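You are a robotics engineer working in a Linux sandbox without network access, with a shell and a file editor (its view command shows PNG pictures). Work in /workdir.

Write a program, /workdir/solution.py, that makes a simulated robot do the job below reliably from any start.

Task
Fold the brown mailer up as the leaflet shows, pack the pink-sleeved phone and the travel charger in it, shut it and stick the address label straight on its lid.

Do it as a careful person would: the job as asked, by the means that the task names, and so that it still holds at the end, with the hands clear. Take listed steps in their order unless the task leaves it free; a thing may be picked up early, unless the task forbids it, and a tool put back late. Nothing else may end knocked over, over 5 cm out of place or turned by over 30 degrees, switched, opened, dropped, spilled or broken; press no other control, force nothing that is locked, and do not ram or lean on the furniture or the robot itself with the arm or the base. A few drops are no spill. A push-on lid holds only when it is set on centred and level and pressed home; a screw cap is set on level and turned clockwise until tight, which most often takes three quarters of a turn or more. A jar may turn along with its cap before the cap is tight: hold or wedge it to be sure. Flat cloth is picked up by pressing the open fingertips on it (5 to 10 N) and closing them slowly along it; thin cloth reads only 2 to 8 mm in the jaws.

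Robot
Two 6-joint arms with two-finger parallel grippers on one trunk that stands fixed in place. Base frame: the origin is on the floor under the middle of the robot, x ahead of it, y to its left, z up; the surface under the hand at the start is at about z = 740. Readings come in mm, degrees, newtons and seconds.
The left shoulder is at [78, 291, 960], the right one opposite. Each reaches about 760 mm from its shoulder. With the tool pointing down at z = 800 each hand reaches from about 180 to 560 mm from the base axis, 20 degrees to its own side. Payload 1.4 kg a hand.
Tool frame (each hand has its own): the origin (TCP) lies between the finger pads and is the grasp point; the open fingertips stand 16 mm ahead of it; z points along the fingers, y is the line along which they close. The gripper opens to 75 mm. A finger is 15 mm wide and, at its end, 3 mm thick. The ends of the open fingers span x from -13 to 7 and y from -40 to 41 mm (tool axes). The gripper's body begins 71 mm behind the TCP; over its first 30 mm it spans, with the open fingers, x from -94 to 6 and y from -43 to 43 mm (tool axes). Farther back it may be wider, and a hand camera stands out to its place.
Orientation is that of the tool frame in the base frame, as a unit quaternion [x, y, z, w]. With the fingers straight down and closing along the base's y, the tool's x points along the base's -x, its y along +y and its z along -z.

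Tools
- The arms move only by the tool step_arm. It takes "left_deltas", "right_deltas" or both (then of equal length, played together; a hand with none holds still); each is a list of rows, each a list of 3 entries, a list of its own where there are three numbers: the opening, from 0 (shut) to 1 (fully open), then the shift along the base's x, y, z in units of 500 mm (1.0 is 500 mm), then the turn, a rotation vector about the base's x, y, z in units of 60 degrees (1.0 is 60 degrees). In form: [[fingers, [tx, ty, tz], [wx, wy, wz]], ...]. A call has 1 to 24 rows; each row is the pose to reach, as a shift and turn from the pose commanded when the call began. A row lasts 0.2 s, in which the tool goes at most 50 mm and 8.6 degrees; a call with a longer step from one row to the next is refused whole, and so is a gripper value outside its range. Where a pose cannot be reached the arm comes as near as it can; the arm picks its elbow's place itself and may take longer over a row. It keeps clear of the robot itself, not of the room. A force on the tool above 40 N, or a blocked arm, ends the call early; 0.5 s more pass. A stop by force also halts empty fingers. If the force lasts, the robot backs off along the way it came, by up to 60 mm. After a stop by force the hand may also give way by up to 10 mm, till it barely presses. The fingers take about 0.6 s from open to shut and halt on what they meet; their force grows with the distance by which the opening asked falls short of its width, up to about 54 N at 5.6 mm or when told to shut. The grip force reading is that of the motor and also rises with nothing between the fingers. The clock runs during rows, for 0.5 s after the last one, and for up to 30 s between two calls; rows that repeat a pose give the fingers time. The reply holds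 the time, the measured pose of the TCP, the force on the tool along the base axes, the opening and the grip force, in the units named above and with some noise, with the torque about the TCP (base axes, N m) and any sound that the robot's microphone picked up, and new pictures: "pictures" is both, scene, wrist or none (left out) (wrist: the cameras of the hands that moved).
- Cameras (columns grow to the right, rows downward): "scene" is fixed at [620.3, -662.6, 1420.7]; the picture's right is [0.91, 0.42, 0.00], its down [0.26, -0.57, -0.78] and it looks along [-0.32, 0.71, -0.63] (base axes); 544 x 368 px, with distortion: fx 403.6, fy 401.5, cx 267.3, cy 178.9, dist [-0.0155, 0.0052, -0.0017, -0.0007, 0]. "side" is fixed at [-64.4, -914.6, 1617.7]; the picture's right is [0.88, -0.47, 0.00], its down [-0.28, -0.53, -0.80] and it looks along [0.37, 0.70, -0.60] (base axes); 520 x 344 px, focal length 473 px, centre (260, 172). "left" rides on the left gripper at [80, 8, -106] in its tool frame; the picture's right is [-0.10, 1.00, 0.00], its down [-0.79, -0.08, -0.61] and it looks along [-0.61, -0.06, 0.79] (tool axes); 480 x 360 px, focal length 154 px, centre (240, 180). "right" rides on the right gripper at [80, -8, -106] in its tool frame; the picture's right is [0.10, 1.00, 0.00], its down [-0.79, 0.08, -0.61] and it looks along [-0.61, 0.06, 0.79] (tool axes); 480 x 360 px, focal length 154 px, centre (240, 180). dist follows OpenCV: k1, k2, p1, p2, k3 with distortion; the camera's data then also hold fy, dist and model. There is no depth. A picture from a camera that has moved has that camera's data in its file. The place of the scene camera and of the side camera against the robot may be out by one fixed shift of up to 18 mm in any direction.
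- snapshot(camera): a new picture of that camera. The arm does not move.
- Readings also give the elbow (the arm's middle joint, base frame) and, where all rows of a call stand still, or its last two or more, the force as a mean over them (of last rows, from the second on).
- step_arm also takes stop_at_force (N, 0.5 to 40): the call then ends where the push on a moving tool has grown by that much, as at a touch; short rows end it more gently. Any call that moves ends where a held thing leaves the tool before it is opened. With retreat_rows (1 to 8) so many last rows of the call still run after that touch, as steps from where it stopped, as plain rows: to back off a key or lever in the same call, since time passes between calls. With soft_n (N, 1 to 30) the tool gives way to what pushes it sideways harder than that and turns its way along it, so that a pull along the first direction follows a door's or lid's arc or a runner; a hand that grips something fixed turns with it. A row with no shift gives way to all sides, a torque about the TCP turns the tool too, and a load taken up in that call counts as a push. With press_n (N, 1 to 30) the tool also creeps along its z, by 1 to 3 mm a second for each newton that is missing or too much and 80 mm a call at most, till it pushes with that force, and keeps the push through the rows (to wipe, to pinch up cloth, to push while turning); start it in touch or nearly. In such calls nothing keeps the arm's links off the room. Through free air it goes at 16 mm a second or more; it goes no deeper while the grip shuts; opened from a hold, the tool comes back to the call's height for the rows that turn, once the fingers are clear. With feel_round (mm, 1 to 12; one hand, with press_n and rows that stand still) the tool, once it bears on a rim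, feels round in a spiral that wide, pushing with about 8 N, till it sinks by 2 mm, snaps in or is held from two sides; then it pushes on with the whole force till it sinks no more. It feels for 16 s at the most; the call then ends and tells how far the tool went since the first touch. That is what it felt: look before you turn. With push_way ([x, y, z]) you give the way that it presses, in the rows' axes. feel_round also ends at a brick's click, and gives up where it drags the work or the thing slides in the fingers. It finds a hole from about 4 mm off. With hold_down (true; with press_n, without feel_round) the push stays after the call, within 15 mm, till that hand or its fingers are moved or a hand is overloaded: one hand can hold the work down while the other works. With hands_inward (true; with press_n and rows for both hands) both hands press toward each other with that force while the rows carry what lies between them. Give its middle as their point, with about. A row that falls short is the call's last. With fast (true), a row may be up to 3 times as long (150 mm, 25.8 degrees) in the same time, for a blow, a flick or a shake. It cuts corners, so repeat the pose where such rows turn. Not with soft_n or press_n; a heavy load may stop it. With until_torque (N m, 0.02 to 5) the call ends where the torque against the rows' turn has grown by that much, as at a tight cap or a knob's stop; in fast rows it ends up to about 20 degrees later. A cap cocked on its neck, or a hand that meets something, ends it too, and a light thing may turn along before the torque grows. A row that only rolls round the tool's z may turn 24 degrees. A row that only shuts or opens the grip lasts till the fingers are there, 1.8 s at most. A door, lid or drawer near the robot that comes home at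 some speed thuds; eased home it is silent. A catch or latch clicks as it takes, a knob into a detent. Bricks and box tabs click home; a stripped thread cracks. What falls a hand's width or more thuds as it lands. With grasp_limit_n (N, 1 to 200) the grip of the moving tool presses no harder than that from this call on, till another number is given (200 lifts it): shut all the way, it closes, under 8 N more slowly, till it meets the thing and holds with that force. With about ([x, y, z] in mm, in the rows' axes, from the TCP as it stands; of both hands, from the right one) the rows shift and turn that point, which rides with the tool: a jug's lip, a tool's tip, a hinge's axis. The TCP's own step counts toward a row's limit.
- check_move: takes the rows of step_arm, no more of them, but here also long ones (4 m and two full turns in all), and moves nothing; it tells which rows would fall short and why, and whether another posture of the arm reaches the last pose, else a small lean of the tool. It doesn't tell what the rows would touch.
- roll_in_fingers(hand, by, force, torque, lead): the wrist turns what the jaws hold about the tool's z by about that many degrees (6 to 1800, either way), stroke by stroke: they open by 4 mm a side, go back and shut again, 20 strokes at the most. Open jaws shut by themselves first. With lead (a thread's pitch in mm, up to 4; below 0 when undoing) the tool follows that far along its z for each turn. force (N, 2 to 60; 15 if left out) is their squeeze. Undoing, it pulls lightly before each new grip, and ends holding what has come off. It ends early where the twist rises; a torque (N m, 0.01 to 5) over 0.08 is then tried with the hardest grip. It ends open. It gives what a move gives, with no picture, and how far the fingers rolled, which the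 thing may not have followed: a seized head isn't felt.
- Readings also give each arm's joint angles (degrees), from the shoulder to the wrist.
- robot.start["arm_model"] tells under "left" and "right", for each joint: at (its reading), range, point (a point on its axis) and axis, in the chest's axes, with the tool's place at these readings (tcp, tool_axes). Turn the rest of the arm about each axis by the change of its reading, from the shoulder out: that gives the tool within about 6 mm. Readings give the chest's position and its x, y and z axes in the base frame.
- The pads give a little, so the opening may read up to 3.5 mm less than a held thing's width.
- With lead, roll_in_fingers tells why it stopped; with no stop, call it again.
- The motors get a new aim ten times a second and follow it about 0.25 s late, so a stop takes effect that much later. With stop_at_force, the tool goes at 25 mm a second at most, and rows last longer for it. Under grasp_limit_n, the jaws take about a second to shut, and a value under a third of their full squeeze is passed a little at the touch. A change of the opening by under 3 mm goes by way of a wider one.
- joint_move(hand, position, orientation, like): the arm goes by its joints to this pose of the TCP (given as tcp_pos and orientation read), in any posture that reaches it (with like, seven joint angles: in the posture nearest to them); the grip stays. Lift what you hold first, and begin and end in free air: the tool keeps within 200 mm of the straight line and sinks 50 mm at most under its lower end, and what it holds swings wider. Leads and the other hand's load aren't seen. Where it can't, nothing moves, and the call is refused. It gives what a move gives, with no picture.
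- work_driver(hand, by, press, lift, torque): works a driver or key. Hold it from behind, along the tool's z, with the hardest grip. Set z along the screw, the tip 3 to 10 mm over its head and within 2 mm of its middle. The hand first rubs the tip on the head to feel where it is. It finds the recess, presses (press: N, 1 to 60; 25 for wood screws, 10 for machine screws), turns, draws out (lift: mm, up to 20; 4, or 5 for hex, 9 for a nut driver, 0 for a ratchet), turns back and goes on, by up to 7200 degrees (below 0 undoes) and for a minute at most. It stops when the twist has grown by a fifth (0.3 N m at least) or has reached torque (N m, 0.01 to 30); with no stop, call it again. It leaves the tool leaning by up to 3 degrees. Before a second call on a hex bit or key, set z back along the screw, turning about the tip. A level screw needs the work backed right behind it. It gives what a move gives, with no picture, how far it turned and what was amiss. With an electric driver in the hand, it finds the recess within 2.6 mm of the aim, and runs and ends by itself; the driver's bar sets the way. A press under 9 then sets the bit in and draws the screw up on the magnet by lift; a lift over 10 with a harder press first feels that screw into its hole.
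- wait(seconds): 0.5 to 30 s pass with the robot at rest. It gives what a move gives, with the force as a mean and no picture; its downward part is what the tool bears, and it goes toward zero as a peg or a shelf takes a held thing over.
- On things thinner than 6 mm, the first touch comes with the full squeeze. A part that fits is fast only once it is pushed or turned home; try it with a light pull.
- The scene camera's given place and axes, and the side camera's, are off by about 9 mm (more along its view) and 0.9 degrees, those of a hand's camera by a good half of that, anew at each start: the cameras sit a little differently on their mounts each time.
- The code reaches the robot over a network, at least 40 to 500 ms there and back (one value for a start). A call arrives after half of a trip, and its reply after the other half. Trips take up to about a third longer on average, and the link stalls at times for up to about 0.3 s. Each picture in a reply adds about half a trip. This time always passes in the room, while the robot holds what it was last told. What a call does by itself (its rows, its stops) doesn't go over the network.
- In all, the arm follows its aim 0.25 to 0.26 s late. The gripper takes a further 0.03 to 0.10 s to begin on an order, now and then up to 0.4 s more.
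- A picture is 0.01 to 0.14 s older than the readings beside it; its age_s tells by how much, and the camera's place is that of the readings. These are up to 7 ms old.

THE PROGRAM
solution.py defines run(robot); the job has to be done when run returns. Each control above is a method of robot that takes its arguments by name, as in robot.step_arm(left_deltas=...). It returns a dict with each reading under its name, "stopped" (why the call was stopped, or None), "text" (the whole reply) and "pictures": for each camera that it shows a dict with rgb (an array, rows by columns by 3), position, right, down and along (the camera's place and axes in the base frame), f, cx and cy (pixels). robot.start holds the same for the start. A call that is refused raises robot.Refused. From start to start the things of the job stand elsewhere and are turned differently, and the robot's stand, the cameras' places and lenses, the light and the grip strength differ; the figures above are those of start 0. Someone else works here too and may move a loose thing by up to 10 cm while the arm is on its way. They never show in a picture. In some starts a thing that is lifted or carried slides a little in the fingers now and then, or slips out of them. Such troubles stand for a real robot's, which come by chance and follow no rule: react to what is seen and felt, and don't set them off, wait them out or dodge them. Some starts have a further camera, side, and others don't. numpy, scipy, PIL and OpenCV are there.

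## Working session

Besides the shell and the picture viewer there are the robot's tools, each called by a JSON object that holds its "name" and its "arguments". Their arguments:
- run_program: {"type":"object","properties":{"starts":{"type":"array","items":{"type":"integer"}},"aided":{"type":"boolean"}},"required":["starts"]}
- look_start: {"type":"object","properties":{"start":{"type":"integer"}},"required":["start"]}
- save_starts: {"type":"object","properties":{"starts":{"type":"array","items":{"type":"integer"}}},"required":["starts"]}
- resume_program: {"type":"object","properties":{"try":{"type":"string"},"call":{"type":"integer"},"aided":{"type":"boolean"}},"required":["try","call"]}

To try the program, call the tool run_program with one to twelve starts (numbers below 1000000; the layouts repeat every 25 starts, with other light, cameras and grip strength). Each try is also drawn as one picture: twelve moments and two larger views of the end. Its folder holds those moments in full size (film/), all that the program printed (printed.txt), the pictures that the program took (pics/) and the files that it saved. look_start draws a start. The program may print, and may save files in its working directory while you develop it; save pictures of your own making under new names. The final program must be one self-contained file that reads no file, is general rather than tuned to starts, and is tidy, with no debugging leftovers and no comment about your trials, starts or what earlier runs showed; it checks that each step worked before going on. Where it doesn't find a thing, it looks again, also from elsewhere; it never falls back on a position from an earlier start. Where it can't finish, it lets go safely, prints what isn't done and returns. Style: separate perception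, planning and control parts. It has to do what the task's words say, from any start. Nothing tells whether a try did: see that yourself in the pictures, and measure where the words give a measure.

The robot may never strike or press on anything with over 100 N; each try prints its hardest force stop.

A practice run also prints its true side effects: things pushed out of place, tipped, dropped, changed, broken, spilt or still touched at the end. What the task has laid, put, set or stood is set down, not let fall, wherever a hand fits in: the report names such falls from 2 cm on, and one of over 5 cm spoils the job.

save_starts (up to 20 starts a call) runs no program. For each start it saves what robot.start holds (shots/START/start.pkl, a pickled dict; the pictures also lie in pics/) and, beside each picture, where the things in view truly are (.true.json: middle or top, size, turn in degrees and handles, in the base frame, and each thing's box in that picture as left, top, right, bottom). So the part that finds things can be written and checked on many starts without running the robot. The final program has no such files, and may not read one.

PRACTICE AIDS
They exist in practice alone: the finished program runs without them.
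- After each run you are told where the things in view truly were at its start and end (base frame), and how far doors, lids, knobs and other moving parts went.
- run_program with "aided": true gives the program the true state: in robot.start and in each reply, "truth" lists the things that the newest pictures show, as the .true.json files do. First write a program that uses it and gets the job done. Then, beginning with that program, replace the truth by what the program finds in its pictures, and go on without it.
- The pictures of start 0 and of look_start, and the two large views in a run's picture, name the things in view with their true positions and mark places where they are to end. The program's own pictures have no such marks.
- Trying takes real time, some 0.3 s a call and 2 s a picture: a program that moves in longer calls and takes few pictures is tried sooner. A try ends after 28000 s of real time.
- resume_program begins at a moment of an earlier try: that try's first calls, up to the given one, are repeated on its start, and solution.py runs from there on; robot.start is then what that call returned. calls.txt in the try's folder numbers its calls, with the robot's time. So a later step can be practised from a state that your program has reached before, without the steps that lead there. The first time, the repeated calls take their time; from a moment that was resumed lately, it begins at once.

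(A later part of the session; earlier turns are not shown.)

{"name": "run_program", "arguments": {"starts": [23,24,11,0,1,3,4,6,7,9,10,12], "aided": true}}

```text
start 23: the program ran to its end; ended at 1148 s after 466 calls; force stops 0; side effects: none; picture: runs/081_start23/film.png
truly, at the start (base frame, mm): brown mailer middle [364.0, 64.0, 741.0], turned -110.0 degrees; pink-sleeved phone middle [339.0, 480.0, 748.0], turned 176.0 degrees; brown mailer inside top [368.0, 62.0, 743.0], turned -110.0 degrees; travel charger middle [277.0, 317.0, 749.0], turned -107.0 degrees; address label middle [348.0, -296.0, 815.0], turned -84.0 degrees; brown mailer right front ear middle [245.0, -21.0, 741.0], turned to -0.0 degrees (shut 90.0, open 0.0); brown mailer right outer wall middle [322.0, -56.0, 741.0], turned to -0.0 degrees (shut 90.0, open 0.0); brown mailer right wall top middle [311.0, -87.0, 741.0], turned to 0.0 degrees (shut 90.0, open 0.0); brown mailer right inner wall middle [300.0, -117.0, 741.0], turned to 0.0 degrees (shut 90.0, open 0.0); brown mailer left front ear middle [325.0, 205.0, 741.0], turned to -0.0 degrees (shut 90.0, open 0.0); brown mailer right back ear middle [404.0, -77.0, 741.0], turned to 0.0 degrees (shut 90.0, open 0.0); brown mailer front wall middle [284.0, 92.0, 741.0], turned to 0.0 degrees (shut 90.0, open 0.0); brown mailer left wall top middle [418.0, 214.0, 741.0], turned to 0.0 degrees (shut 90.0, open 0.0); brown mailer left outer wall middle [407.0, 184.0, 741.0], turned to -0.0 degrees (shut 90.0, open 0.0); brown mailer left inner wall middle [429.0, 244.0, 741.0], turned to 0.0 degrees (shut 90.0, open 0.0); brown mailer back wall middle [445.0, 35.0, 741.0], turned to -0.0 degrees (shut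 90.0, open 0.0)
truly, at the end (base frame, mm): brown mailer middle [417.0, 22.0, 741.0], turned -89.0 degrees; pink-sleeved phone middle [412.0, 24.0, 751.0], turned 91.0 degrees; travel charger middle [419.0, 17.0, 769.0], turned -92.0 degrees; address label middle [418.0, 4.0, 799.0], turned -89.0 degrees; brown mailer left wall top middle [416.0, 117.0, 800.0], turned to 85.1 degrees (shut 90.0, open 0.0); label feeder middle [390.0, -292.0, 777.0], turned -84.0 degrees; brown mailer right wall top middle [418.0, -73.0, 800.0], turned to 83.3 degrees (shut 90.0, open 0.0); brown mailer left front ear middle [384.0, 117.0, 770.0], turned to 89.5 degrees (shut 90.0, open 0.0); brown mailer left outer wall middle [416.0, 121.0, 771.0], turned to 89.5 degrees (shut 90.0, open 0.0); brown mailer right front ear middle [386.0, -73.0, 770.0], turned to 89.5 degrees (shut 90.0, open 0.0); brown mailer right outer wall middle [418.0, -76.0, 771.0], turned to 89.6 degrees (shut 90.0, open 0.0); brown mailer left inner wall middle [416.0, 114.0, 772.0], turned to 94.2 degrees (shut 90.0, open 0.0); brown mailer left lid wing middle [416.0, 109.0, 776.0], turned to 91.7 degrees (shut 90.0, open 0.0); brown mailer right inner wall middle [418.0, -69.0, 772.0], turned to 95.9 degrees (shut 90.0, open 0.0); brown mailer right lid wing middle [418.0, -64.0, 776.0], turned to 91.5 degrees (shut 90.0, open 0.0); brown mailer left back ear middle [447.0, 118.0, 769.0], turned to 89.5 degrees (shut 90.0, open 0.0)
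truly, parts that move: brown mailer right front ear turns from 90 (shut) to 0 (open) degrees: -0 at the start, -59.1 to 172 on the way, 89.5 at the end; brown mailer right outer wall turns from 90 (shut) to 0 (open) degrees: -0 at the start, -3.6 to 90.4 on the way, 89.6 at the end; brown mailer right wall top turns from 90 (shut) to 0 (open) degrees: 0 at the start, 0 to 97.5 on the way, 83.3 at the end; brown mailer right inner wall turns from 90 (shut) to 0 (open) degrees: 0 at the start, 0 to 111.8 on the way, 95.9 at the end; brown mailer left front ear turns from 90 (shut) to 0 (open) degrees: -0 at the start, -59 to 171.9 on the way, 89.5 at the end; brown mailer right back ear turns from 90 (shut) to 0 (open) degrees: 0 at the start, -39.3 to 172 on the way, 89.5 at the end; brown mailer front wall turns from 90 (shut) to 0 (open) degrees: 0 at the start, 0 to 155.4 on the way, 88.3 at the end; brown mailer left wall top turns from 90 (shut) to 0 (open) degrees: 0 at the start, 0 to 97.7 on the way, 85.1 at the end
calls 466 real 1187

start 24: the program ran to its end; ended at 1120 s after 477 calls; force stops 0; side effects: none; picture: runs/081_start24/film.png
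truly, at the start (base frame, mm): brown mailer middle [478.0, -124.0, 741.0], turned -32.0 degrees; pink-sleeved phone middle [321.0, 112.0, 748.0], turned 109.0 degrees; brown mailer inside top [480.0, -121.0, 743.0], turned -32.0 degrees; travel charger middle [489.0, 174.0, 749.0], turned 164.0 degrees; address label middle [308.0, -375.0, 815.0], turned -118.0 degrees; brown mailer left inner wall middle [316.0, -22.0, 741.0], turned to 0.0 degrees (shut 90.0, open 0.0); brown mailer left wall top middle [343.0, -39.0, 741.0], turned to 0.0 degrees (shut 90.0, open 0.0); brown mailer left front ear middle [332.0, -132.0, 741.0], turned to -0.0 degrees (shut 90.0, open 0.0); brown mailer left outer wall middle [370.0, -56.0, 741.0], turned to -0.0 degrees (shut 90.0, open 0.0); label feeder middle [346.0, -395.0, 777.0], turned -118.0 degrees; brown mailer front wall middle [433.0, -196.0, 741.0], turned to 0.0 degrees (shut 90.0, open 0.0); brown mailer left back ear middle [421.0, 11.0, 741.0], turned to 0.0 degrees (shut 90.0, open 0.0); brown mailer left lid wing middle [477.0, 78.0, 741.0], turned to 0.0 degrees (shut 90.0, open 0.0); brown mailer right front ear middle [535.0, -259.0, 741.0], turned to -0.0 degrees (shut 90.0, open 0.0); brown mailer back wall middle [523.0, -52.0, 741.0], turned to -0.0 degrees (shut 90.0, open 0.0); brown mailer right outer wall middle [586.0, -192.0, 741.0], turned to -0.0 degrees (shut 90.0, open 0.0)
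truly, at the end (base frame, mm): brown mailer middle [409.0, 28.0, 741.0], turned -88.0 degrees; pink-sleeved phone middle [409.0, 29.0, 751.0], turned 92.0 degrees; brown mailer inside top [413.0, 28.0, 743.0], turned -88.0 degrees; travel charger middle [409.0, 31.0, 769.0], turned 93.0 degrees; address label middle [408.0, 14.0, 799.0], turned -89.0 degrees; brown mailer right wall top middle [411.0, -67.0, 800.0], turned to 85.1 degrees (shut 90.0, open 0.0); brown mailer left wall top middle [406.0, 123.0, 800.0], turned to 84.0 degrees (shut 90.0, open 0.0); brown mailer right front ear middle [379.0, -68.0, 770.0], turned to 89.5 degrees (shut 90.0, open 0.0); brown mailer right outer wall middle [412.0, -71.0, 771.0], turned to 89.5 degrees (shut 90.0, open 0.0); brown mailer left outer wall middle [406.0, 126.0, 771.0], turned to 89.5 degrees (shut 90.0, open 0.0); brown mailer right inner wall middle [411.0, -64.0, 772.0], turned to 94.2 degrees (shut 90.0, open 0.0); brown mailer right lid wing middle [411.0, -59.0, 776.0], turned to 91.4 degrees (shut 90.0, open 0.0); brown mailer left inner wall middle [407.0, 119.0, 772.0], turned to 95.2 degrees (shut 90.0, open 0.0); brown mailer left lid wing middle [407.0, 114.0, 776.0], turned to 91.0 degrees (shut 90.0, open 0.0); brown mailer right back ear middle [442.0, -66.0, 769.0], turned to 89.5 degrees (shut 90.0, open 0.0); brown mailer left back ear middle [437.0, 124.0, 769.0], turned to 89.5 degrees (shut 90.0, open 0.0)
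truly, parts that move: brown mailer left inner wall turns from 90 (shut) to 0 (open) degrees: 0 at the start, 0 to 110.5 on the way, 95.2 at the end; brown mailer left wall top turns from 90 (shut) to 0 (open) degrees: 0 at the start, 0 to 95.7 on the way, 84 at the end; brown mailer left front ear turns from 90 (shut) to 0 (open) degrees: -0 at the start, -71.7 to 172 on the way, 89.5 at the end; brown mailer left outer wall turns from 90 (shut) to 0 (open) degrees: -0 at the start, -0.2 to 90.4 on the way, 89.5 at the end; brown mailer front wall turns from 90 (shut) to 0 (open) degrees: 0 at the start, -0.1 to 159.2 on the way, 88.4 at the end; brown mailer left back ear turns from 90 (shut) to 0 (open) degrees: 0 at the start, -34 to 172 on the way, 89.5 at the end; brown mailer left lid wing turns from 90 (shut) to 0 (open) degrees: 0 at the start, 0 to 172 on the way, 91 at the end; brown mailer right front ear turns from 90 (shut) to 0 (open) degrees: -0 at the start, -71.7 to 172 on the way, 89.5 at the end
calls 477 real 1173

start 11: the program ran to its end; ended at 1224 s after 509 calls; force stops 1, the hardest at 40 N; side effects: none; picture: runs/081_start11/film.png
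truly, at the start (base frame, mm): brown mailer middle [477.0, 48.0, 741.0], turned -54.0 degrees; pink-sleeved phone middle [429.0, 484.0, 748.0], turned -128.0 degrees; brown mailer inside top [481.0, 50.0, 743.0], turned -54.0 degrees; travel charger middle [437.0, 301.0, 749.0], turned 4.0 degrees; address label middle [438.0, -191.0, 815.0], turned -117.0 degrees; brown mailer left inner wall middle [364.0, 202.0, 741.0], turned to 0.0 degrees (shut 90.0, open 0.0); brown mailer left wall top middle [383.0, 176.0, 741.0], turned to 0.0 degrees (shut 90.0, open 0.0); brown mailer left outer wall middle [402.0, 150.0, 741.0], turned to -0.0 degrees (shut 90.0, open 0.0); brown mailer left back ear middle [474.0, 194.0, 741.0], turned to 0.0 degrees (shut 90.0, open 0.0); brown mailer left front ear middle [339.0, 94.0, 741.0], turned to -0.0 degrees (shut 90.0, open 0.0); brown mailer left lid wing middle [550.0, 236.0, 741.0], turned to 0.0 degrees (shut 90.0, open 0.0); label feeder middle [476.0, -210.0, 777.0], turned -117.0 degrees; brown mailer back wall middle [546.0, 99.0, 741.0], turned to -0.0 degrees (shut 90.0, open 0.0); brown mailer front wall middle [409.0, -3.0, 741.0], turned to 0.0 degrees (shut 90.0, open 0.0); brown mailer lid middle [614.0, 148.0, 741.0], turned to -0.0 degrees (shut 90.0, open 0.0); brown mailer tuck flap middle [678.0, 196.0, 741.0], turned to -0.0 degrees (shut 90.0, open 0.0)
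truly, at the end (base frame, mm): brown mailer middle [405.0, 20.0, 741.0], turned -89.0 degrees; pink-sleeved phone middle [402.0, 26.0, 751.0], turned 91.0 degrees; brown mailer inside top [409.0, 20.0, 743.0], turned -89.0 degrees; travel charger middle [402.0, 23.0, 769.0], turned -90.0 degrees; address label middle [405.0, 0.0, 799.0], turned -90.0 degrees; brown mailer right wall top middle [406.0, -75.0, 800.0], turned to 84.1 degrees (shut 90.0, open 0.0); brown mailer left wall top middle [404.0, 116.0, 800.0], turned to 85.2 degrees (shut 90.0, open 0.0); label feeder middle [476.0, -210.0, 777.0], turned -117.0 degrees; brown mailer right front ear middle [374.0, -75.0, 770.0], turned to 89.5 degrees (shut 90.0, open 0.0); brown mailer left front ear middle [371.0, 115.0, 770.0], turned to 89.5 degrees (shut 90.0, open 0.0); brown mailer right outer wall middle [406.0, -78.0, 771.0], turned to 89.5 degrees (shut 90.0, open 0.0); brown mailer left outer wall middle [403.0, 119.0, 771.0], turned to 89.5 degrees (shut 90.0, open 0.0); brown mailer right inner wall middle [406.0, -71.0, 772.0], turned to 95.1 degrees (shut 90.0, open 0.0); brown mailer right lid wing middle [406.0, -66.0, 776.0], turned to 91.8 degrees (shut 90.0, open 0.0); brown mailer left inner wall middle [404.0, 112.0, 772.0], turned to 94.1 degrees (shut 90.0, open 0.0); brown mailer left lid wing middle [404.0, 107.0, 776.0], turned to 90.3 degrees (shut 90.0, open 0.0)
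truly, parts that move: brown mailer left inner wall turns from 90 (shut) to 0 (open) degrees: 0 at the start, 0 to 102.1 on the way, 94.1 at the end; brown mailer left wall top turns from 90 (shut) to 0 (open) degrees: 0 at the start, 0 to 98.3 on the way, 85.2 at the end; brown mailer left outer wall turns from 90 (shut) to 0 (open) degrees: -0 at the start, -0.2 to 90.4 on the way, 89.5 at the end; brown mailer left back ear turns from 90 (shut) to 0 (open) degrees: 0 at the start, -45.3 to 172 on the way, 89.5 at the end; brown mailer left front ear turns from 90 (shut) to 0 (open) degrees: -0 at the start, -75 to 172 on the way, 89.5 at the end; brown mailer left lid wing turns from 90 (shut) to 0 (open) degrees: 0 at the start, -1.4 to 172 on the way, 90.3 at the end; brown mailer back wall turns from 90 (shut) to 0 (open) degrees: -0 at the start, -0 to 153.2 on the way, 91.3 at the end; brown mailer front wall turns from 90 (shut) to 0 (open) degrees: 0 at the start, 0 to 160.2 on the way, 88.4 at the end
trying again: the charger is not in the fingers
trying again: stopped in row 6 (right hand): the force on the tool passed its limit at 40 N (the readings are from after the stop); the commanded pose is now the measured one
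calls 509 real 1222

start 0: the program ran to its end; ended at 979 s after 442 calls; force stops 0; side effects: none; picture: runs/081_start0/film.png
truly, at the start (base frame, mm): brown mailer middle [465.0, 80.0, 741.0], turned 96.0 degrees; pink-sleeved phone middle [312.0, 358.0, 748.0], turned 101.0 degrees; brown mailer inside top [461.0, 80.0, 743.0], turned 96.0 degrees; travel charger middle [215.0, 243.0, 749.0], turned 48.0 degrees; address label middle [313.0, -327.0, 815.0], turned -85.0 degrees; brown mailer left lid wing middle [308.0, -46.0, 741.0], turned to 0.0 degrees (shut 90.0, open 0.0); brown mailer tuck flap middle [217.0, 53.0, 741.0], turned to -0.0 degrees (shut 90.0, open 0.0); brown mailer lid middle [297.0, 62.0, 741.0], turned to -0.0 degrees (shut 90.0, open 0.0); brown mailer left back ear middle [395.0, -48.0, 741.0], turned to 0.0 degrees (shut 90.0, open 0.0); brown mailer back wall middle [380.0, 71.0, 741.0], turned to -0.0 degrees (shut 90.0, open 0.0); brown mailer right lid wing middle [284.0, 170.0, 741.0], turned to 0.0 degrees (shut 90.0, open 0.0); brown mailer right back ear middle [369.0, 190.0, 741.0], turned to 0.0 degrees (shut 90.0, open 0.0); brown mailer left outer wall middle [479.0, -46.0, 741.0], turned to -0.0 degrees (shut 90.0, open 0.0); brown mailer left wall top middle [483.0, -79.0, 741.0], turned to 0.0 degrees (shut 90.0, open 0.0); brown mailer left inner wall middle [486.0, -110.0, 741.0], turned to 0.0 degrees (shut 90.0, open 0.0); brown mailer right outer wall middle [452.0, 207.0, 741.0], turned to -0.0 degrees (shut 90.0, open 0.0)
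truly, at the end (base frame, mm): brown mailer middle [391.0, 76.0, 741.0], turned -93.0 degrees; pink-sleeved phone middle [404.0, 416.0, 749.0], turned -135.0 degrees; brown mailer inside top [395.0, 76.0, 743.0], turned -93.0 degrees; travel charger middle [215.0, 243.0, 749.0], turned 48.0 degrees; address label middle [313.0, -327.0, 815.0], turned -85.0 degrees; brown mailer right inner wall middle [384.0, -48.0, 817.0], turned to 72.2 degrees (shut 90.0, open 0.0); brown mailer right wall top middle [384.0, -60.0, 790.0], turned to -4.0 degrees (shut 90.0, open 0.0); brown mailer right lid wing middle [451.0, -35.0, 855.0], turned to -2.9 degrees (shut 90.0, open 0.0); brown mailer left lid wing middle [460.0, 181.0, 855.0], turned to 0.4 degrees (shut 90.0, open 0.0); brown mailer left wall top middle [395.0, 171.0, 800.0], turned to 84.9 degrees (shut 90.0, open 0.0); brown mailer right outer wall middle [385.0, -40.0, 764.0], turned to 51.6 degrees (shut 90.0, open 0.0); brown mailer left front ear middle [361.0, 173.0, 771.0], turned to 89.4 degrees (shut 90.0, open 0.0); brown mailer right front ear middle [352.0, -18.0, 771.0], turned to 88.1 degrees (shut 90.0, open 0.0); brown mailer left outer wall middle [396.0, 175.0, 771.0], turned to 89.5 degrees (shut 90.0, open 0.0); brown mailer left inner wall middle [395.0, 167.0, 772.0], turned to 94.4 degrees (shut 90.0, open 0.0); brown mailer right back ear middle [419.0, -21.0, 771.0], turned to 88.9 degrees (shut 90.0, open 0.0)
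truly, parts that move: brown mailer left lid wing turns from 90 (shut) to 0 (open) degrees: 0 at the start, -0.2 to 0.7 on the way, 0.4 at the end; brown mailer tuck flap turns from 90 (shut) to 0 (open) degrees: -0 at the start, -0 to 1.5 on the way, 1.1 at the end; brown mailer lid turns from 90 (shut) to 0 (open) degrees: -0 at the start, -3.6 to 6.7 on the way, 0.1 at the end; brown mailer left back ear turns from 90 (shut) to 0 (open) degrees: 0 at the start, -36.6 to 172 on the way, 89.5 at the end; brown mailer back wall turns from 90 (shut) to 0 (open) degrees: -0 at the start, -0.1 to 151.3 on the way, 86 at the end; brown mailer right lid wing turns from 90 (shut) to 0 (open) degrees: 0 at the start, -9.6 to 13.9 on the way, -2.9 at the end; brown mailer right back ear turns from 90 (shut) to 0 (open) degrees: 0 at the start, -37.4 to 172 on the way, 88.9 at the end; brown mailer left outer wall turns from 90 (shut) to 0 (open) degrees: -0 at the start, -0.2 to 90.5 on the way, 89.5 at the end
could not fold the side walls: the card did not stay folded in 2 tries
trying again: the side wall does not stand between the fingers
trying again: the side wall does not stand between the fingers
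could not fold the side walls: the card did not stay folded in 2 tries
Traceback run:2410 experiment:2418 steps:2398 AssertionError()
calls 442 real 1051

start 1: the program ran to its end; ended at 1127 s after 471 calls; force stops 0; side effects: none; picture: runs/081_start1/film.png
truly, at the start (base frame, mm): brown mailer middle [433.0, -201.0, 741.0], turned -59.0 degrees; pink-sleeved phone middle [493.0, 304.0, 748.0], turned 91.0 degrees; brown mailer inside top [436.0, -199.0, 743.0], turned -59.0 degrees; travel charger middle [511.0, 95.0, 749.0], turned 175.0 degrees; address label middle [301.0, -481.0, 815.0], turned -80.0 degrees; brown mailer front wall middle [360.0, -246.0, 741.0], turned to 0.0 degrees (shut 90.0, open 0.0); brown mailer left front ear middle [299.0, -143.0, 741.0], turned to -0.0 degrees (shut 90.0, open 0.0); brown mailer right front ear middle [423.0, -347.0, 741.0], turned to -0.0 degrees (shut 90.0, open 0.0); label feeder middle [343.0, -474.0, 777.0], turned -80.0 degrees; brown mailer left outer wall middle [366.0, -92.0, 741.0], turned to -0.0 degrees (shut 90.0, open 0.0); brown mailer left wall top middle [350.0, -65.0, 741.0], turned to 0.0 degrees (shut 90.0, open 0.0); brown mailer right outer wall middle [499.0, -310.0, 741.0], turned to -0.0 degrees (shut 90.0, open 0.0); brown mailer left inner wall middle [333.0, -37.0, 741.0], turned to 0.0 degrees (shut 90.0, open 0.0); brown mailer right wall top middle [516.0, -338.0, 741.0], turned to 0.0 degrees (shut 90.0, open 0.0); brown mailer back wall middle [506.0, -157.0, 741.0], turned to -0.0 degrees (shut 90.0, open 0.0); yellow screen cloth middle [584.0, 321.0, 760.0]
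truly, at the end (base frame, mm): brown mailer middle [405.0, 22.0, 741.0], turned -64.0 degrees; pink-sleeved phone middle [403.0, 24.0, 751.0], turned 116.0 degrees; brown mailer inside top [409.0, 24.0, 743.0], turned -64.0 degrees; travel charger middle [397.0, 26.0, 769.0], turned 116.0 degrees; address label middle [419.0, 8.0, 799.0], turned -65.0 degrees; brown mailer left wall top middle [364.0, 108.0, 800.0], turned to 85.2 degrees (shut 90.0, open 0.0); brown mailer left back ear middle [392.0, 121.0, 769.0], turned to 89.5 degrees (shut 90.0, open 0.0); brown mailer left outer wall middle [363.0, 111.0, 771.0], turned to 89.5 degrees (shut 90.0, open 0.0); brown mailer right front ear middle [418.0, -77.0, 770.0], turned to 89.5 degrees (shut 90.0, open 0.0); brown mailer right wall top middle [447.0, -64.0, 800.0], turned to 84.8 degrees (shut 90.0, open 0.0); brown mailer left inner wall middle [366.0, 105.0, 772.0], turned to 94.0 degrees (shut 90.0, open 0.0); brown mailer left lid wing middle [368.0, 100.0, 776.0], turned to 91.2 degrees (shut 90.0, open 0.0); brown mailer left front ear middle [335.0, 94.0, 770.0], turned to 89.5 degrees (shut 90.0, open 0.0); brown mailer right outer wall middle [448.0, -67.0, 771.0], turned to 89.5 degrees (shut 90.0, open 0.0); brown mailer right lid wing middle [443.0, -55.0, 776.0], turned to 92.0 degrees (shut 90.0, open 0.0); brown mailer right inner wall middle [445.0, -60.0, 772.0], turned to 94.5 degrees (shut 90.0, open 0.0)
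truly, parts that move: brown mailer front wall turns from 90 (shut) to 0 (open) degrees: 0 at the start, 0 to 155.9 on the way, 89 at the end; brown mailer left front ear turns from 90 (shut) to 0 (open) degrees: -0 at the start, -60.9 to 172 on the way, 89.5 at the end; brown mailer right front ear turns from 90 (shut) to 0 (open) degrees: -0 at the start, -60.9 to 172 on the way, 89.5 at the end; brown mailer left outer wall turns from 90 (shut) to 0 (open) degrees: -0 at the start, -0.2 to 90.5 on the way, 89.5 at the end; brown mailer left wall top turns from 90 (shut) to 0 (open) degrees: 0 at the start, 0 to 97.8 on the way, 85.2 at the end; brown mailer right outer wall turns from 90 (shut) to 0 (open) degrees: -0 at the start, -3.5 to 90.4 on the way, 89.5 at the end; brown mailer left inner wall turns from 90 (shut) to 0 (open) degrees: 0 at the start, 0 to 111.5 on the way, 94 at the end; brown mailer right wall top turns from 90 (shut) to 0 (open) degrees: 0 at the start, 0 to 97.9 on the way, 84.8 at the end
calls 471 real 1201

start 3: the program ran to its end; ended at 1114 s after 482 calls; force stops 0; side effects: none; picture: runs/081_start3/film.png
truly, at the start (base frame, mm): brown mailer middle [405.0, 33.0, 741.0], turned -97.0 degrees; pink-sleeved phone middle [470.0, 474.0, 748.0], turned -42.0 degrees; brown mailer inside top [409.0, 33.0, 743.0], turned -97.0 degrees; travel charger middle [377.0, 301.0, 749.0], turned -147.0 degrees; address label middle [386.0, -332.0, 815.0], turned -116.0 degrees; label feeder middle [424.0, -351.0, 777.0], turned -116.0 degrees; brown mailer left front ear middle [336.0, 162.0, 741.0], turned to -0.0 degrees (shut 90.0, open 0.0); brown mailer left wall top middle [424.0, 192.0, 741.0],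 turned to 0.0 degrees (shut 90.0, open 0.0); brown mailer left outer wall middle [420.0, 160.0, 741.0], turned to -0.0 degrees (shut 90.0, open 0.0); brown mailer left inner wall middle [428.0, 224.0, 741.0], turned to 0.0 degrees (shut 90.0, open 0.0); brown mailer front wall middle [320.0, 44.0, 741.0], turned to 0.0 degrees (shut 90.0, open 0.0); brown mailer left back ear middle [503.0, 142.0, 741.0], turned to 0.0 degrees (shut 90.0, open 0.0); brown mailer right inner wall middle [382.0, -157.0, 741.0], turned to 0.0 degrees (shut 90.0, open 0.0); brown mailer back wall middle [490.0, 23.0, 741.0], turned to -0.0 degrees (shut 90.0, open 0.0); brown mailer right front ear middle [307.0, -76.0, 741.0], turned to -0.0 degrees (shut 90.0, open 0.0); brown mailer right wall top middle [386.0, -125.0, 741.0], turned to 0.0 degrees (shut 90.0, open 0.0)
truly, at the end (base frame, mm): brown mailer middle [416.0, 17.0, 741.0], turned -88.0 degrees; pink-sleeved phone middle [414.0, 24.0, 751.0], turned -87.0 degrees; travel charger middle [413.0, 21.0, 769.0], turned 93.0 degrees; address label middle [418.0, -3.0, 799.0], turned -88.0 degrees; brown mailer left wall top middle [413.0, 112.0, 800.0], turned to 85.1 degrees (shut 90.0, open 0.0); brown mailer right wall top middle [420.0, -78.0, 800.0], turned to 83.2 degrees (shut 90.0, open 0.0); brown mailer right front ear middle [387.0, -79.0, 770.0], turned to 89.5 degrees (shut 90.0, open 0.0); brown mailer left front ear middle [381.0, 111.0, 770.0], turned to 89.5 degrees (shut 90.0, open 0.0); brown mailer left outer wall middle [413.0, 115.0, 771.0], turned to 89.5 degrees (shut 90.0, open 0.0); brown mailer right outer wall middle [420.0, -82.0, 771.0], turned to 89.6 degrees (shut 90.0, open 0.0); brown mailer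 left inner wall middle [413.0, 108.0, 772.0], turned to 94.2 degrees (shut 90.0, open 0.0); brown mailer left lid wing middle [413.0, 103.0, 776.0], turned to 91.8 degrees (shut 90.0, open 0.0); brown mailer right inner wall middle [419.0, -75.0, 772.0], turned to 96.1 degrees (shut 90.0, open 0.0); brown mailer left back ear middle [444.0, 113.0, 769.0], turned to 89.5 degrees (shut 90.0, open 0.0); label feeder middle [424.0, -351.0, 777.0], turned -116.0 degrees; brown mailer lid middle [416.0, 17.0, 797.0], turned to 91.1 degrees (shut 90.0, open 0.0)
truly, parts that move: brown mailer left front ear turns from 90 (shut) to 0 (open) degrees: -0 at the start, -42.5 to 171.8 on the way, 89.5 at the end; brown mailer left wall top turns from 90 (shut) to 0 (open) degrees: 0 at the start, 0 to 94.2 on the way, 85.1 at the end; brown mailer left outer wall turns from 90 (shut) to 0 (open) degrees: -0 at the start, -0.2 to 90.5 on the way, 89.5 at the end; brown mailer left inner wall turns from 90 (shut) to 0 (open) degrees: 0 at the start, 0 to 111.1 on the way, 94.2 at the end; brown mailer front wall turns from 90 (shut) to 0 (open) degrees: 0 at the start, 0 to 150.8 on the way, 88.4 at the end; brown mailer left back ear turns from 90 (shut) to 0 (open) degrees: 0 at the start, -38.9 to 172 on the way, 89.5 at the end; brown mailer right inner wall turns from 90 (shut) to 0 (open) degrees: 0 at the start, 0 to 112 on the way, 96.1 at the end; brown mailer back wall turns from 90 (shut) to 0 (open) degrees: -0 at the start, -0 to 151.8 on the way, 91.3 at the end
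calls 482 real 1160

start 4: the program ran to its end; ended at 1164 s after 453 calls; force stops 0; side effects: none; picture: runs/081_start4/film.png
truly, at the start (base frame, mm): brown mailer middle [514.0, 86.0, 741.0], turned 160.0 degrees; pink-sleeved phone middle [442.0, 330.0, 748.0], turned -39.0 degrees; brown mailer inside top [513.0, 82.0, 743.0], turned 160.0 degrees; travel charger middle [559.0, 335.0, 749.0], turned -98.0 degrees; address label middle [412.0, -398.0, 815.0], turned -125.0 degrees; brown mailer right inner wall middle [334.0, 151.0, 741.0], turned to -0.0 degrees (shut 90.0, open 0.0); brown mailer right wall top middle [364.0, 140.0, 741.0], turned to -0.0 degrees (shut 90.0, open 0.0); brown mailer right front ear middle [430.0, 206.0, 741.0], turned to -0.0 degrees (shut 90.0, open 0.0); brown mailer right outer wall middle [394.0, 129.0, 741.0], turned to -0.0 degrees (shut 90.0, open 0.0); brown mailer right lid wing middle [354.0, -37.0, 741.0], turned to 0.0 degrees (shut 90.0, open 0.0); brown mailer right back ear middle [373.0, 48.0, 741.0], turned to 0.0 degrees (shut 90.0, open 0.0); brown mailer tuck flap middle [429.0, -149.0, 741.0], turned to -0.0 degrees (shut 90.0, open 0.0); brown mailer front wall middle [543.0, 166.0, 741.0], turned to 0.0 degrees (shut 90.0, open 0.0); brown mailer lid middle [456.0, -74.0, 741.0], turned to -0.0 degrees (shut 90.0, open 0.0); brown mailer back wall middle [485.0, 5.0, 741.0], turned to -0.0 degrees (shut 90.0, open 0.0); brown mailer left lid wing middle [558.0, -111.0, 741.0], turned to 0.0 degrees (shut 90.0, open 0.0)
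truly, at the end (base frame, mm): brown mailer middle [400.0, 24.0, 741.0], turned -88.0 degrees; pink-sleeved phone middle [403.0, 18.0, 751.0], turned -88.0 degrees; brown mailer inside top [404.0, 24.0, 743.0], turned -88.0 degrees; travel charger middle [399.0, 25.0, 769.0], turned -87.0 degrees; address label middle [403.0, 5.0, 799.0], turned -88.0 degrees; brown mailer left wall top middle [396.0, 119.0, 800.0], turned to 84.7 degrees (shut 90.0, open 0.0); brown mailer right wall top middle [404.0, -71.0, 800.0], turned to 83.2 degrees (shut 90.0, open 0.0); brown mailer right front ear middle [372.0, -72.0, 770.0], turned to 89.5 degrees (shut 90.0, open 0.0); brown mailer left front ear middle [364.0, 118.0, 770.0], turned to 89.5 degrees (shut 90.0, open 0.0); brown mailer left outer wall middle [396.0, 123.0, 771.0], turned to 89.5 degrees (shut 90.0, open 0.0); brown mailer right outer wall middle [404.0, -74.0, 771.0], turned to 89.6 degrees (shut 90.0, open 0.0); brown mailer left inner wall middle [396.0, 115.0, 772.0], turned to 94.6 degrees (shut 90.0, open 0.0); brown mailer right inner wall middle [404.0, -67.0, 772.0], turned to 96.1 degrees (shut 90.0, open 0.0); brown mailer left lid wing middle [396.0, 110.0, 776.0], turned to 92.2 degrees (shut 90.0, open 0.0); brown mailer right lid wing middle [404.0, -62.0, 776.0], turned to 92.4 degrees (shut 90.0, open 0.0); brown mailer left back ear middle [427.0, 121.0, 769.0], turned to 89.5 degrees (shut 90.0, open 0.0)
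truly, parts that move: brown mailer right inner wall turns from 90 (shut) to 0 (open) degrees: -0 at the start, -0 to 111.4 on the way, 96.1 at the end; brown mailer right wall top turns from 90 (shut) to 0 (open) degrees: -0 at the start, -0 to 98.1 on the way, 83.2 at the end; brown mailer right front ear turns from 90 (shut) to 0 (open) degrees: -0 at the start, -58.5 to 172 on the way, 89.5 at the end; brown mailer right outer wall turns from 90 (shut) to 0 (open) degrees: -0 at the start, -3.6 to 90.5 on the way, 89.6 at the end; brown mailer right lid wing turns from 90 (shut) to 0 (open) degrees: 0 at the start, -19.4 to 172 on the way, 92.4 at the end; brown mailer right back ear turns from 90 (shut) to 0 (open) degrees: 0 at the start, -35.9 to 171.8 on the way, 89.5 at the end; brown mailer tuck flap turns from 90 (shut) to 0 (open) degrees: -0 at the start, -1.2 to 114.7 on the way, 88.5 at the end; brown mailer front wall turns from 90 (shut) to 0 (open) degrees: 0 at the start, -0.1 to 155.8 on the way, 88.7 at the end
calls 453 real 1185

start 6: the program ran to its end; ended at 979 s after 420 calls; force stops 0; side effects: none; picture: runs/081_start6/film.png
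truly, at the start (base frame, mm): brown mailer middle [521.0, -64.0, 741.0], turned 38.0 degrees; pink-sleeved phone middle [535.0, 202.0, 748.0], turned 153.0 degrees; brown mailer inside top [518.0, -61.0, 743.0], turned 38.0 degrees; travel charger middle [451.0, 310.0, 749.0], turned 8.0 degrees; address label middle [435.0, -446.0, 815.0], turned -85.0 degrees; brown mailer left inner wall middle [369.0, -181.0, 741.0], turned to 0.0 degrees (shut 90.0, open 0.0); brown mailer left wall top middle [394.0, -162.0, 741.0], turned to 0.0 degrees (shut 90.0, open 0.0); brown mailer left outer wall middle [419.0, -142.0, 741.0], turned to -0.0 degrees (shut 90.0, open 0.0); brown mailer left front ear middle [477.0, -204.0, 741.0], turned to -0.0 degrees (shut 90.0, open 0.0); brown mailer left back ear middle [374.0, -70.0, 741.0], turned to 0.0 degrees (shut 90.0, open 0.0); brown mailer left lid wing middle [331.0, 5.0, 741.0], turned to 0.0 degrees (shut 90.0, open 0.0); brown mailer front wall middle [573.0, -132.0, 741.0], turned to 0.0 degrees (shut 90.0, open 0.0); label feeder middle [478.0, -443.0, 777.0], turned -85.0 degrees; brown mailer back wall middle [468.0, 4.0, 741.0], turned to -0.0 degrees (shut 90.0, open 0.0); brown mailer lid middle [417.0, 70.0, 741.0], turned to -0.0 degrees (shut 90.0, open 0.0); brown mailer right front ear middle [667.0, -58.0, 741.0], turned to -0.0 degrees (shut 90.0, open 0.0)
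truly, at the end (base frame, mm): brown mailer middle [343.0, 283.0, 755.0], turned -112.0 degrees; pink-sleeved phone middle [401.0, 393.0, 748.0], turned -135.0 degrees; brown mailer inside top [347.0, 282.0, 756.0], turned -112.0 degrees; travel charger middle [452.0, 310.0, 749.0], turned 8.0 degrees; address label middle [435.0, -446.0, 815.0], turned -85.0 degrees; brown mailer left inner wall middle [391.0, 390.0, 835.0], turned to 71.3 degrees (shut 90.0, open 0.0); brown mailer left wall top middle [396.0, 407.0, 812.0], turned to 9.4 degrees (shut 90.0, open 0.0); brown mailer left front ear middle [346.0, 381.0, 796.0], turned to 89.9 degrees (shut 90.0, open 0.0); brown mailer left lid wing middle [458.0, 345.0, 869.0], turned to 0.2 degrees (shut 90.0, open 0.0); brown mailer left outer wall middle [387.0, 390.0, 786.0], turned to 48.3 degrees (shut 90.0, open 0.0); brown mailer left back ear middle [413.0, 354.0, 791.0], turned to 90.5 degrees (shut 90.0, open 0.0); brown mailer front wall middle [288.0, 303.0, 788.0], turned to 81.9 degrees (shut 90.0, open 0.0); brown mailer lid middle [417.0, 245.0, 860.0], turned to -0.1 degrees (shut 90.0, open 0.0); brown mailer tuck flap middle [433.0, 232.0, 938.0], turned to 1.1 degrees (shut 90.0, open 0.0); brown mailer back wall middle [401.0, 258.0, 779.0], turned to 80.3 degrees (shut 90.0, open 0.0); brown mailer right lid wing middle [379.0, 144.0, 853.0], turned to -3.2 degrees (shut 90.0, open 0.0)
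truly, parts that move: brown mailer left inner wall turns from 90 (shut) to 0 (open) degrees: 0 at the start, 0 to 121.2 on the way, 71.3 at the end; brown mailer left wall top turns from 90 (shut) to 0 (open) degrees: 0 at the start, -5.9 to 73.5 on the way, 9.4 at the end; brown mailer left outer wall turns from 90 (shut) to 0 (open) degrees: -0 at the start, -0.2 to 90.6 on the way, 48.3 at the end; brown mailer left front ear turns from 90 (shut) to 0 (open) degrees: -0 at the start, -47.9 to 172 on the way, 89.9 at the end; brown mailer left back ear turns from 90 (shut) to 0 (open) degrees: 0 at the start, -42.2 to 172 on the way, 90.5 at the end; brown mailer left lid wing turns from 90 (shut) to 0 (open) degrees: 0 at the start, -6.3 to 0.8 on the way, 0.2 at the end; brown mailer front wall turns from 90 (shut) to 0 (open) degrees: 0 at the start, 0 to 152.2 on the way, 81.9 at the end; brown mailer back wall turns from 90 (shut) to 0 (open) degrees: -0 at the start, -0 to 152.8 on the way, 80.3 at the end
trying again: the side flap slips off the finger
could not fold the side walls: the card did not stay folded in 2 tries
trying again: the side wall does not stand between the fingers
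could not fold the side walls: the mailer does not look as it should
Traceback run:2410 experiment:2418 steps:2398 AssertionError()
calls 420 real 1037

start 7: the program ran to its end; ended at 1576 s after 738 calls; force stops 15, the hardest at 44 N; side effects: none; picture: runs/081_start7/film.png
truly, at the start (base frame, mm): brown mailer middle [478.0, 49.0, 741.0], turned 179.0 degrees; pink-sleeved phone middle [341.0, 196.0, 748.0], turned 43.0 degrees; brown mailer inside top [478.0, 45.0, 743.0], turned 179.0 degrees; travel charger middle [361.0, 309.0, 749.0], turned -6.0 degrees; address label middle [248.0, -292.0, 815.0], turned -61.0 degrees; brown mailer right lid wing middle [367.0, -120.0, 741.0], turned to 0.0 degrees (shut 90.0, open 0.0); brown mailer right back ear middle [357.0, -34.0, 741.0], turned to 0.0 degrees (shut 90.0, open 0.0); label feeder middle [286.0, -271.0, 777.0], turned -61.0 degrees; brown mailer right front ear middle [359.0, 135.0, 741.0], turned to -0.0 degrees (shut 90.0, open 0.0); brown mailer right wall top middle [318.0, 51.0, 741.0], turned to 0.0 degrees (shut 90.0, open 0.0); brown mailer lid middle [475.0, -121.0, 741.0], turned to -0.0 degrees (shut 90.0, open 0.0); brown mailer right inner wall middle [286.0, 51.0, 741.0], turned to 0.0 degrees (shut 90.0, open 0.0); brown mailer right outer wall middle [350.0, 51.0, 741.0], turned to -0.0 degrees (shut 90.0, open 0.0); brown mailer back wall middle [477.0, -37.0, 741.0], turned to -0.0 degrees (shut 90.0, open 0.0); brown mailer tuck flap middle [474.0, -201.0, 741.0], turned to -0.0 degrees (shut 90.0, open 0.0); brown mailer front wall middle [479.0, 134.0, 741.0], turned to 0.0 degrees (shut 90.0, open 0.0)
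truly, at the end (base frame, mm): brown mailer middle [406.0, 15.0, 741.0], turned -65.0 degrees; pink-sleeved phone middle [407.0, 18.0, 751.0], turned 115.0 degrees; brown mailer inside top [410.0, 17.0, 743.0], turned -65.0 degrees; travel charger middle [374.0, 567.0, 749.0], turned 125.0 degrees; address label middle [248.0, -292.0, 815.0], turned -61.0 degrees; brown mailer left lid wing middle [420.0, 141.0, 855.0], turned to 0.5 degrees (shut 90.0, open 0.0); label feeder middle [286.0, -271.0, 777.0], turned -61.0 degrees; brown mailer left wall top middle [367.0, 102.0, 800.0], turned to 85.4 degrees (shut 90.0, open 0.0); brown mailer left back ear middle [397.0, 116.0, 771.0], turned to 89.5 degrees (shut 90.0, open 0.0); brown mailer right wall top middle [446.0, -71.0, 800.0], turned to 83.5 degrees (shut 90.0, open 0.0); brown mailer right front ear middle [417.0, -85.0, 770.0], turned to 89.5 degrees (shut 90.0, open 0.0); brown mailer left outer wall middle [366.0, 105.0, 771.0], turned to 89.5 degrees (shut 90.0, open 0.0); brown mailer left inner wall middle [368.0, 98.0, 772.0], turned to 93.9 degrees (shut 90.0, open 0.0); brown mailer right outer wall middle [447.0, -74.0, 771.0], turned to 89.5 degrees (shut 90.0, open 0.0); brown mailer left front ear middle [337.0, 88.0, 770.0], turned to 89.5 degrees (shut 90.0, open 0.0); brown mailer right inner wall middle [444.0, -68.0, 772.0], turned to 95.7 degrees (shut 90.0, open 0.0)
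truly, parts that move: brown mailer right lid wing turns from 90 (shut) to 0 (open) degrees: 0 at the start, -8 to 13.5 on the way, 0.5 at the end; brown mailer right back ear turns from 90 (shut) to 0 (open) degrees: 0 at the start, -39.3 to 172 on the way, 89.5 at the end; brown mailer right front ear turns from 90 (shut) to 0 (open) degrees: -0 at the start, -57.5 to 172 on the way, 89.5 at the end; brown mailer right wall top turns from 90 (shut) to 0 (open) degrees: 0 at the start, 0 to 98.2 on the way, 83.5 at the end; brown mailer lid turns from 90 (shut) to 0 (open) degrees: -0 at the start, -2.9 to 6.6 on the way, -0.2 at the end; brown mailer right inner wall turns from 90 (shut) to 0 (open) degrees: 0 at the start, 0 to 111.6 on the way, 95.7 at the end; brown mailer right outer wall turns from 90 (shut) to 0 (open) degrees: -0 at the start, -3.4 to 90.5 on the way, 89.5 at the end; brown mailer back wall turns from 90 (shut) to 0 (open) degrees: -0 at the start, -0 to 151.8 on the way, 86.1 at the end
hand): the force on the tool passed its limit at 42 N (the readings are from after the stop); the commanded pose is now the measured one
trying again: the charger could not be moved
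trying again: stopped in row 1 (left hand): the force on the tool passed its limit at 44 N (the readings are from after the stop); the commanded pose is now the measured one
trying again: stopped in row 3 (left hand): the force on the tool passed its limit at 43 N (the readings are from after the stop); the commanded pose is now the measured one
trying again: stopped in row 11 (left hand): the force on the tool passed its limit at 40 N (the readings are from after the stop); the commanded pose is now the measured one
trying again: stopped in row 3 (left hand): the force on the tool passed its limit at 43 N (the readings are from after the stop); the commanded pose is now the measured one
trying again: stopped in row 2 (left hand): the force on the tool passed its limit at 41 N (the readings are from after the stop); the commanded pose is now the measured one
trying again: stopped in row 1 (left hand): the force on the tool passed its limit at 40 N (the readings are from after the stop); the commanded pose is now the measured one
could not pack the phone and the charger: the charger could not be moved
trying again: stopped in row 2 (left hand): the force on the tool passed its limit at 40 N (the readings are from after the stop); the commanded pose is now the measured one
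trying again: stopped in row 4 (left hand): the force on the tool passed its limit at 43 N (the readings are from after the stop); the commanded pose is now the measured one
trying again: stopped in row 4 (left hand): the force on the tool passed its limit at 44 N (the readings are from after the stop); the commanded pose is now the measured one
trying again: stopped in row 3 (left hand): the force on the tool passed its limit at 42 N (the readings are from after the stop); the commanded pose is now the measured one
trying again: stopped in row 3 (left hand): the force on the tool passed its limit at 42 N (the readings are from after the stop); the commanded pose is now the measured one
trying again: stopped in row 1 (left hand): the force on the tool passed its limit at 42 N (the readings are from after the stop); the commanded pose is now the measured one
could not pack the phone and the charger: the charger could not be moved
Traceback run:2410 experiment:2418 steps:2398 AssertionError()
calls 738 real 1333

start 9: the program ran to its end; ended at 1142 s after 504 calls; force stops 0; side effects: none; picture: runs/081_start9/film.png
truly, at the start (base frame, mm): brown mailer middle [350.0, 92.0, 741.0], turned -68.0 degrees; pink-sleeved phone middle [472.0, 357.0, 748.0], turned 17.0 degrees; brown mailer inside top [354.0, 94.0, 743.0], turned -68.0 degrees; travel charger middle [337.0, 366.0, 749.0], turned 69.0 degrees; address label middle [356.0, -334.0, 815.0], turned -77.0 degrees; brown mailer right front ear middle [317.0, -50.0, 741.0], turned to -0.0 degrees (shut 90.0, open 0.0); brown mailer front wall middle [271.0, 60.0, 741.0], turned to 0.0 degrees (shut 90.0, open 0.0); brown mailer right outer wall middle [398.0, -26.0, 741.0],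 turned to -0.0 degrees (shut 90.0, open 0.0); brown mailer right wall top middle [410.0, -56.0, 741.0], turned to 0.0 degrees (shut 90.0, open 0.0); brown mailer right inner wall middle [422.0, -85.0, 741.0], turned to 0.0 degrees (shut 90.0, open 0.0); brown mailer right back ear middle [473.0, 13.0, 741.0], turned to 0.0 degrees (shut 90.0, open 0.0); brown mailer left front ear middle [227.0, 171.0, 741.0], turned to -0.0 degrees (shut 90.0, open 0.0); brown mailer back wall middle [429.0, 125.0, 741.0], turned to -0.0 degrees (shut 90.0, open 0.0); brown mailer left outer wall middle [302.0, 210.0, 741.0], turned to -0.0 degrees (shut 90.0, open 0.0); label feeder middle [398.0, -325.0, 777.0], turned -77.0 degrees; brown mailer left inner wall middle [277.0, 270.0, 741.0], turned to 0.0 degrees (shut 90.0, open 0.0)
truly, at the end (base frame, mm): brown mailer middle [405.0, 19.0, 741.0], turned -89.0 degrees; pink-sleeved phone middle [405.0, 20.0, 751.0], turned 92.0 degrees; brown mailer inside top [409.0, 19.0, 743.0], turned -89.0 degrees; travel charger middle [403.0, 15.0, 769.0], turned -85.0 degrees; address label middle [408.0, -1.0, 799.0], turned -89.0 degrees; brown mailer left wall top middle [403.0, 114.0, 800.0], turned to 83.9 degrees (shut 90.0, open 0.0); brown mailer right wall top middle [408.0, -76.0, 800.0], turned to 84.5 degrees (shut 90.0, open 0.0); brown mailer right front ear middle [375.0, -77.0, 770.0], turned to 89.5 degrees (shut 90.0, open 0.0); brown mailer left outer wall middle [403.0, 118.0, 771.0], turned to 89.5 degrees (shut 90.0, open 0.0); brown mailer left front ear middle [371.0, 113.0, 770.0], turned to 89.5 degrees (shut 90.0, open 0.0); brown mailer right outer wall middle [408.0, -80.0, 771.0], turned to 89.5 degrees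 (shut 90.0, open 0.0); brown mailer left inner wall middle [404.0, 110.0, 772.0], turned to 95.4 degrees (shut 90.0, open 0.0); brown mailer left lid wing middle [404.0, 106.0, 776.0], turned to 90.4 degrees (shut 90.0, open 0.0); brown mailer right inner wall middle [407.0, -72.0, 772.0], turned to 94.8 degrees (shut 90.0, open 0.0); brown mailer right lid wing middle [408.0, -67.0, 776.0], turned to 91.6 degrees (shut 90.0, open 0.0); label feeder middle [398.0, -325.0, 777.0], turned -77.0 degrees
truly, parts that move: brown mailer right front ear turns from 90 (shut) to 0 (open) degrees: -0 at the start, -70 to 172 on the way, 89.5 at the end; brown mailer front wall turns from 90 (shut) to 0 (open) degrees: 0 at the start, 0 to 158.7 on the way, 88.7 at the end; brown mailer right outer wall turns from 90 (shut) to 0 (open) degrees: -0 at the start, -4.7 to 90.4 on the way, 89.5 at the end; brown mailer right wall top turns from 90 (shut) to 0 (open) degrees: 0 at the start, 0 to 98.5 on the way, 84.5 at the end; brown mailer right inner wall turns from 90 (shut) to 0 (open) degrees: 0 at the start, 0 to 110.6 on the way, 94.8 at the end; brown mailer right back ear turns from 90 (shut) to 0 (open) degrees: 0 at the start, -36.6 to 172 on the way, 89.5 at the end; brown mailer left front ear turns from 90 (shut) to 0 (open) degrees: -0 at the start, -70 to 172 on the way, 89.5 at the end; brown mailer back wall turns from 90 (shut) to 0 (open) degrees: -0 at the start, -0 to 151 on the way, 91.3 at the end
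trying again: the finger left its way round the crease
trying again: stopped in row 23 (left hand): the held thing left the tool; the commanded pose is now the measured one
calls 504 real 1174

start 10: the program ran to its end; ended at 1165 s after 475 calls; force stops 0; side effects: none; picture: runs/081_start10/film.png
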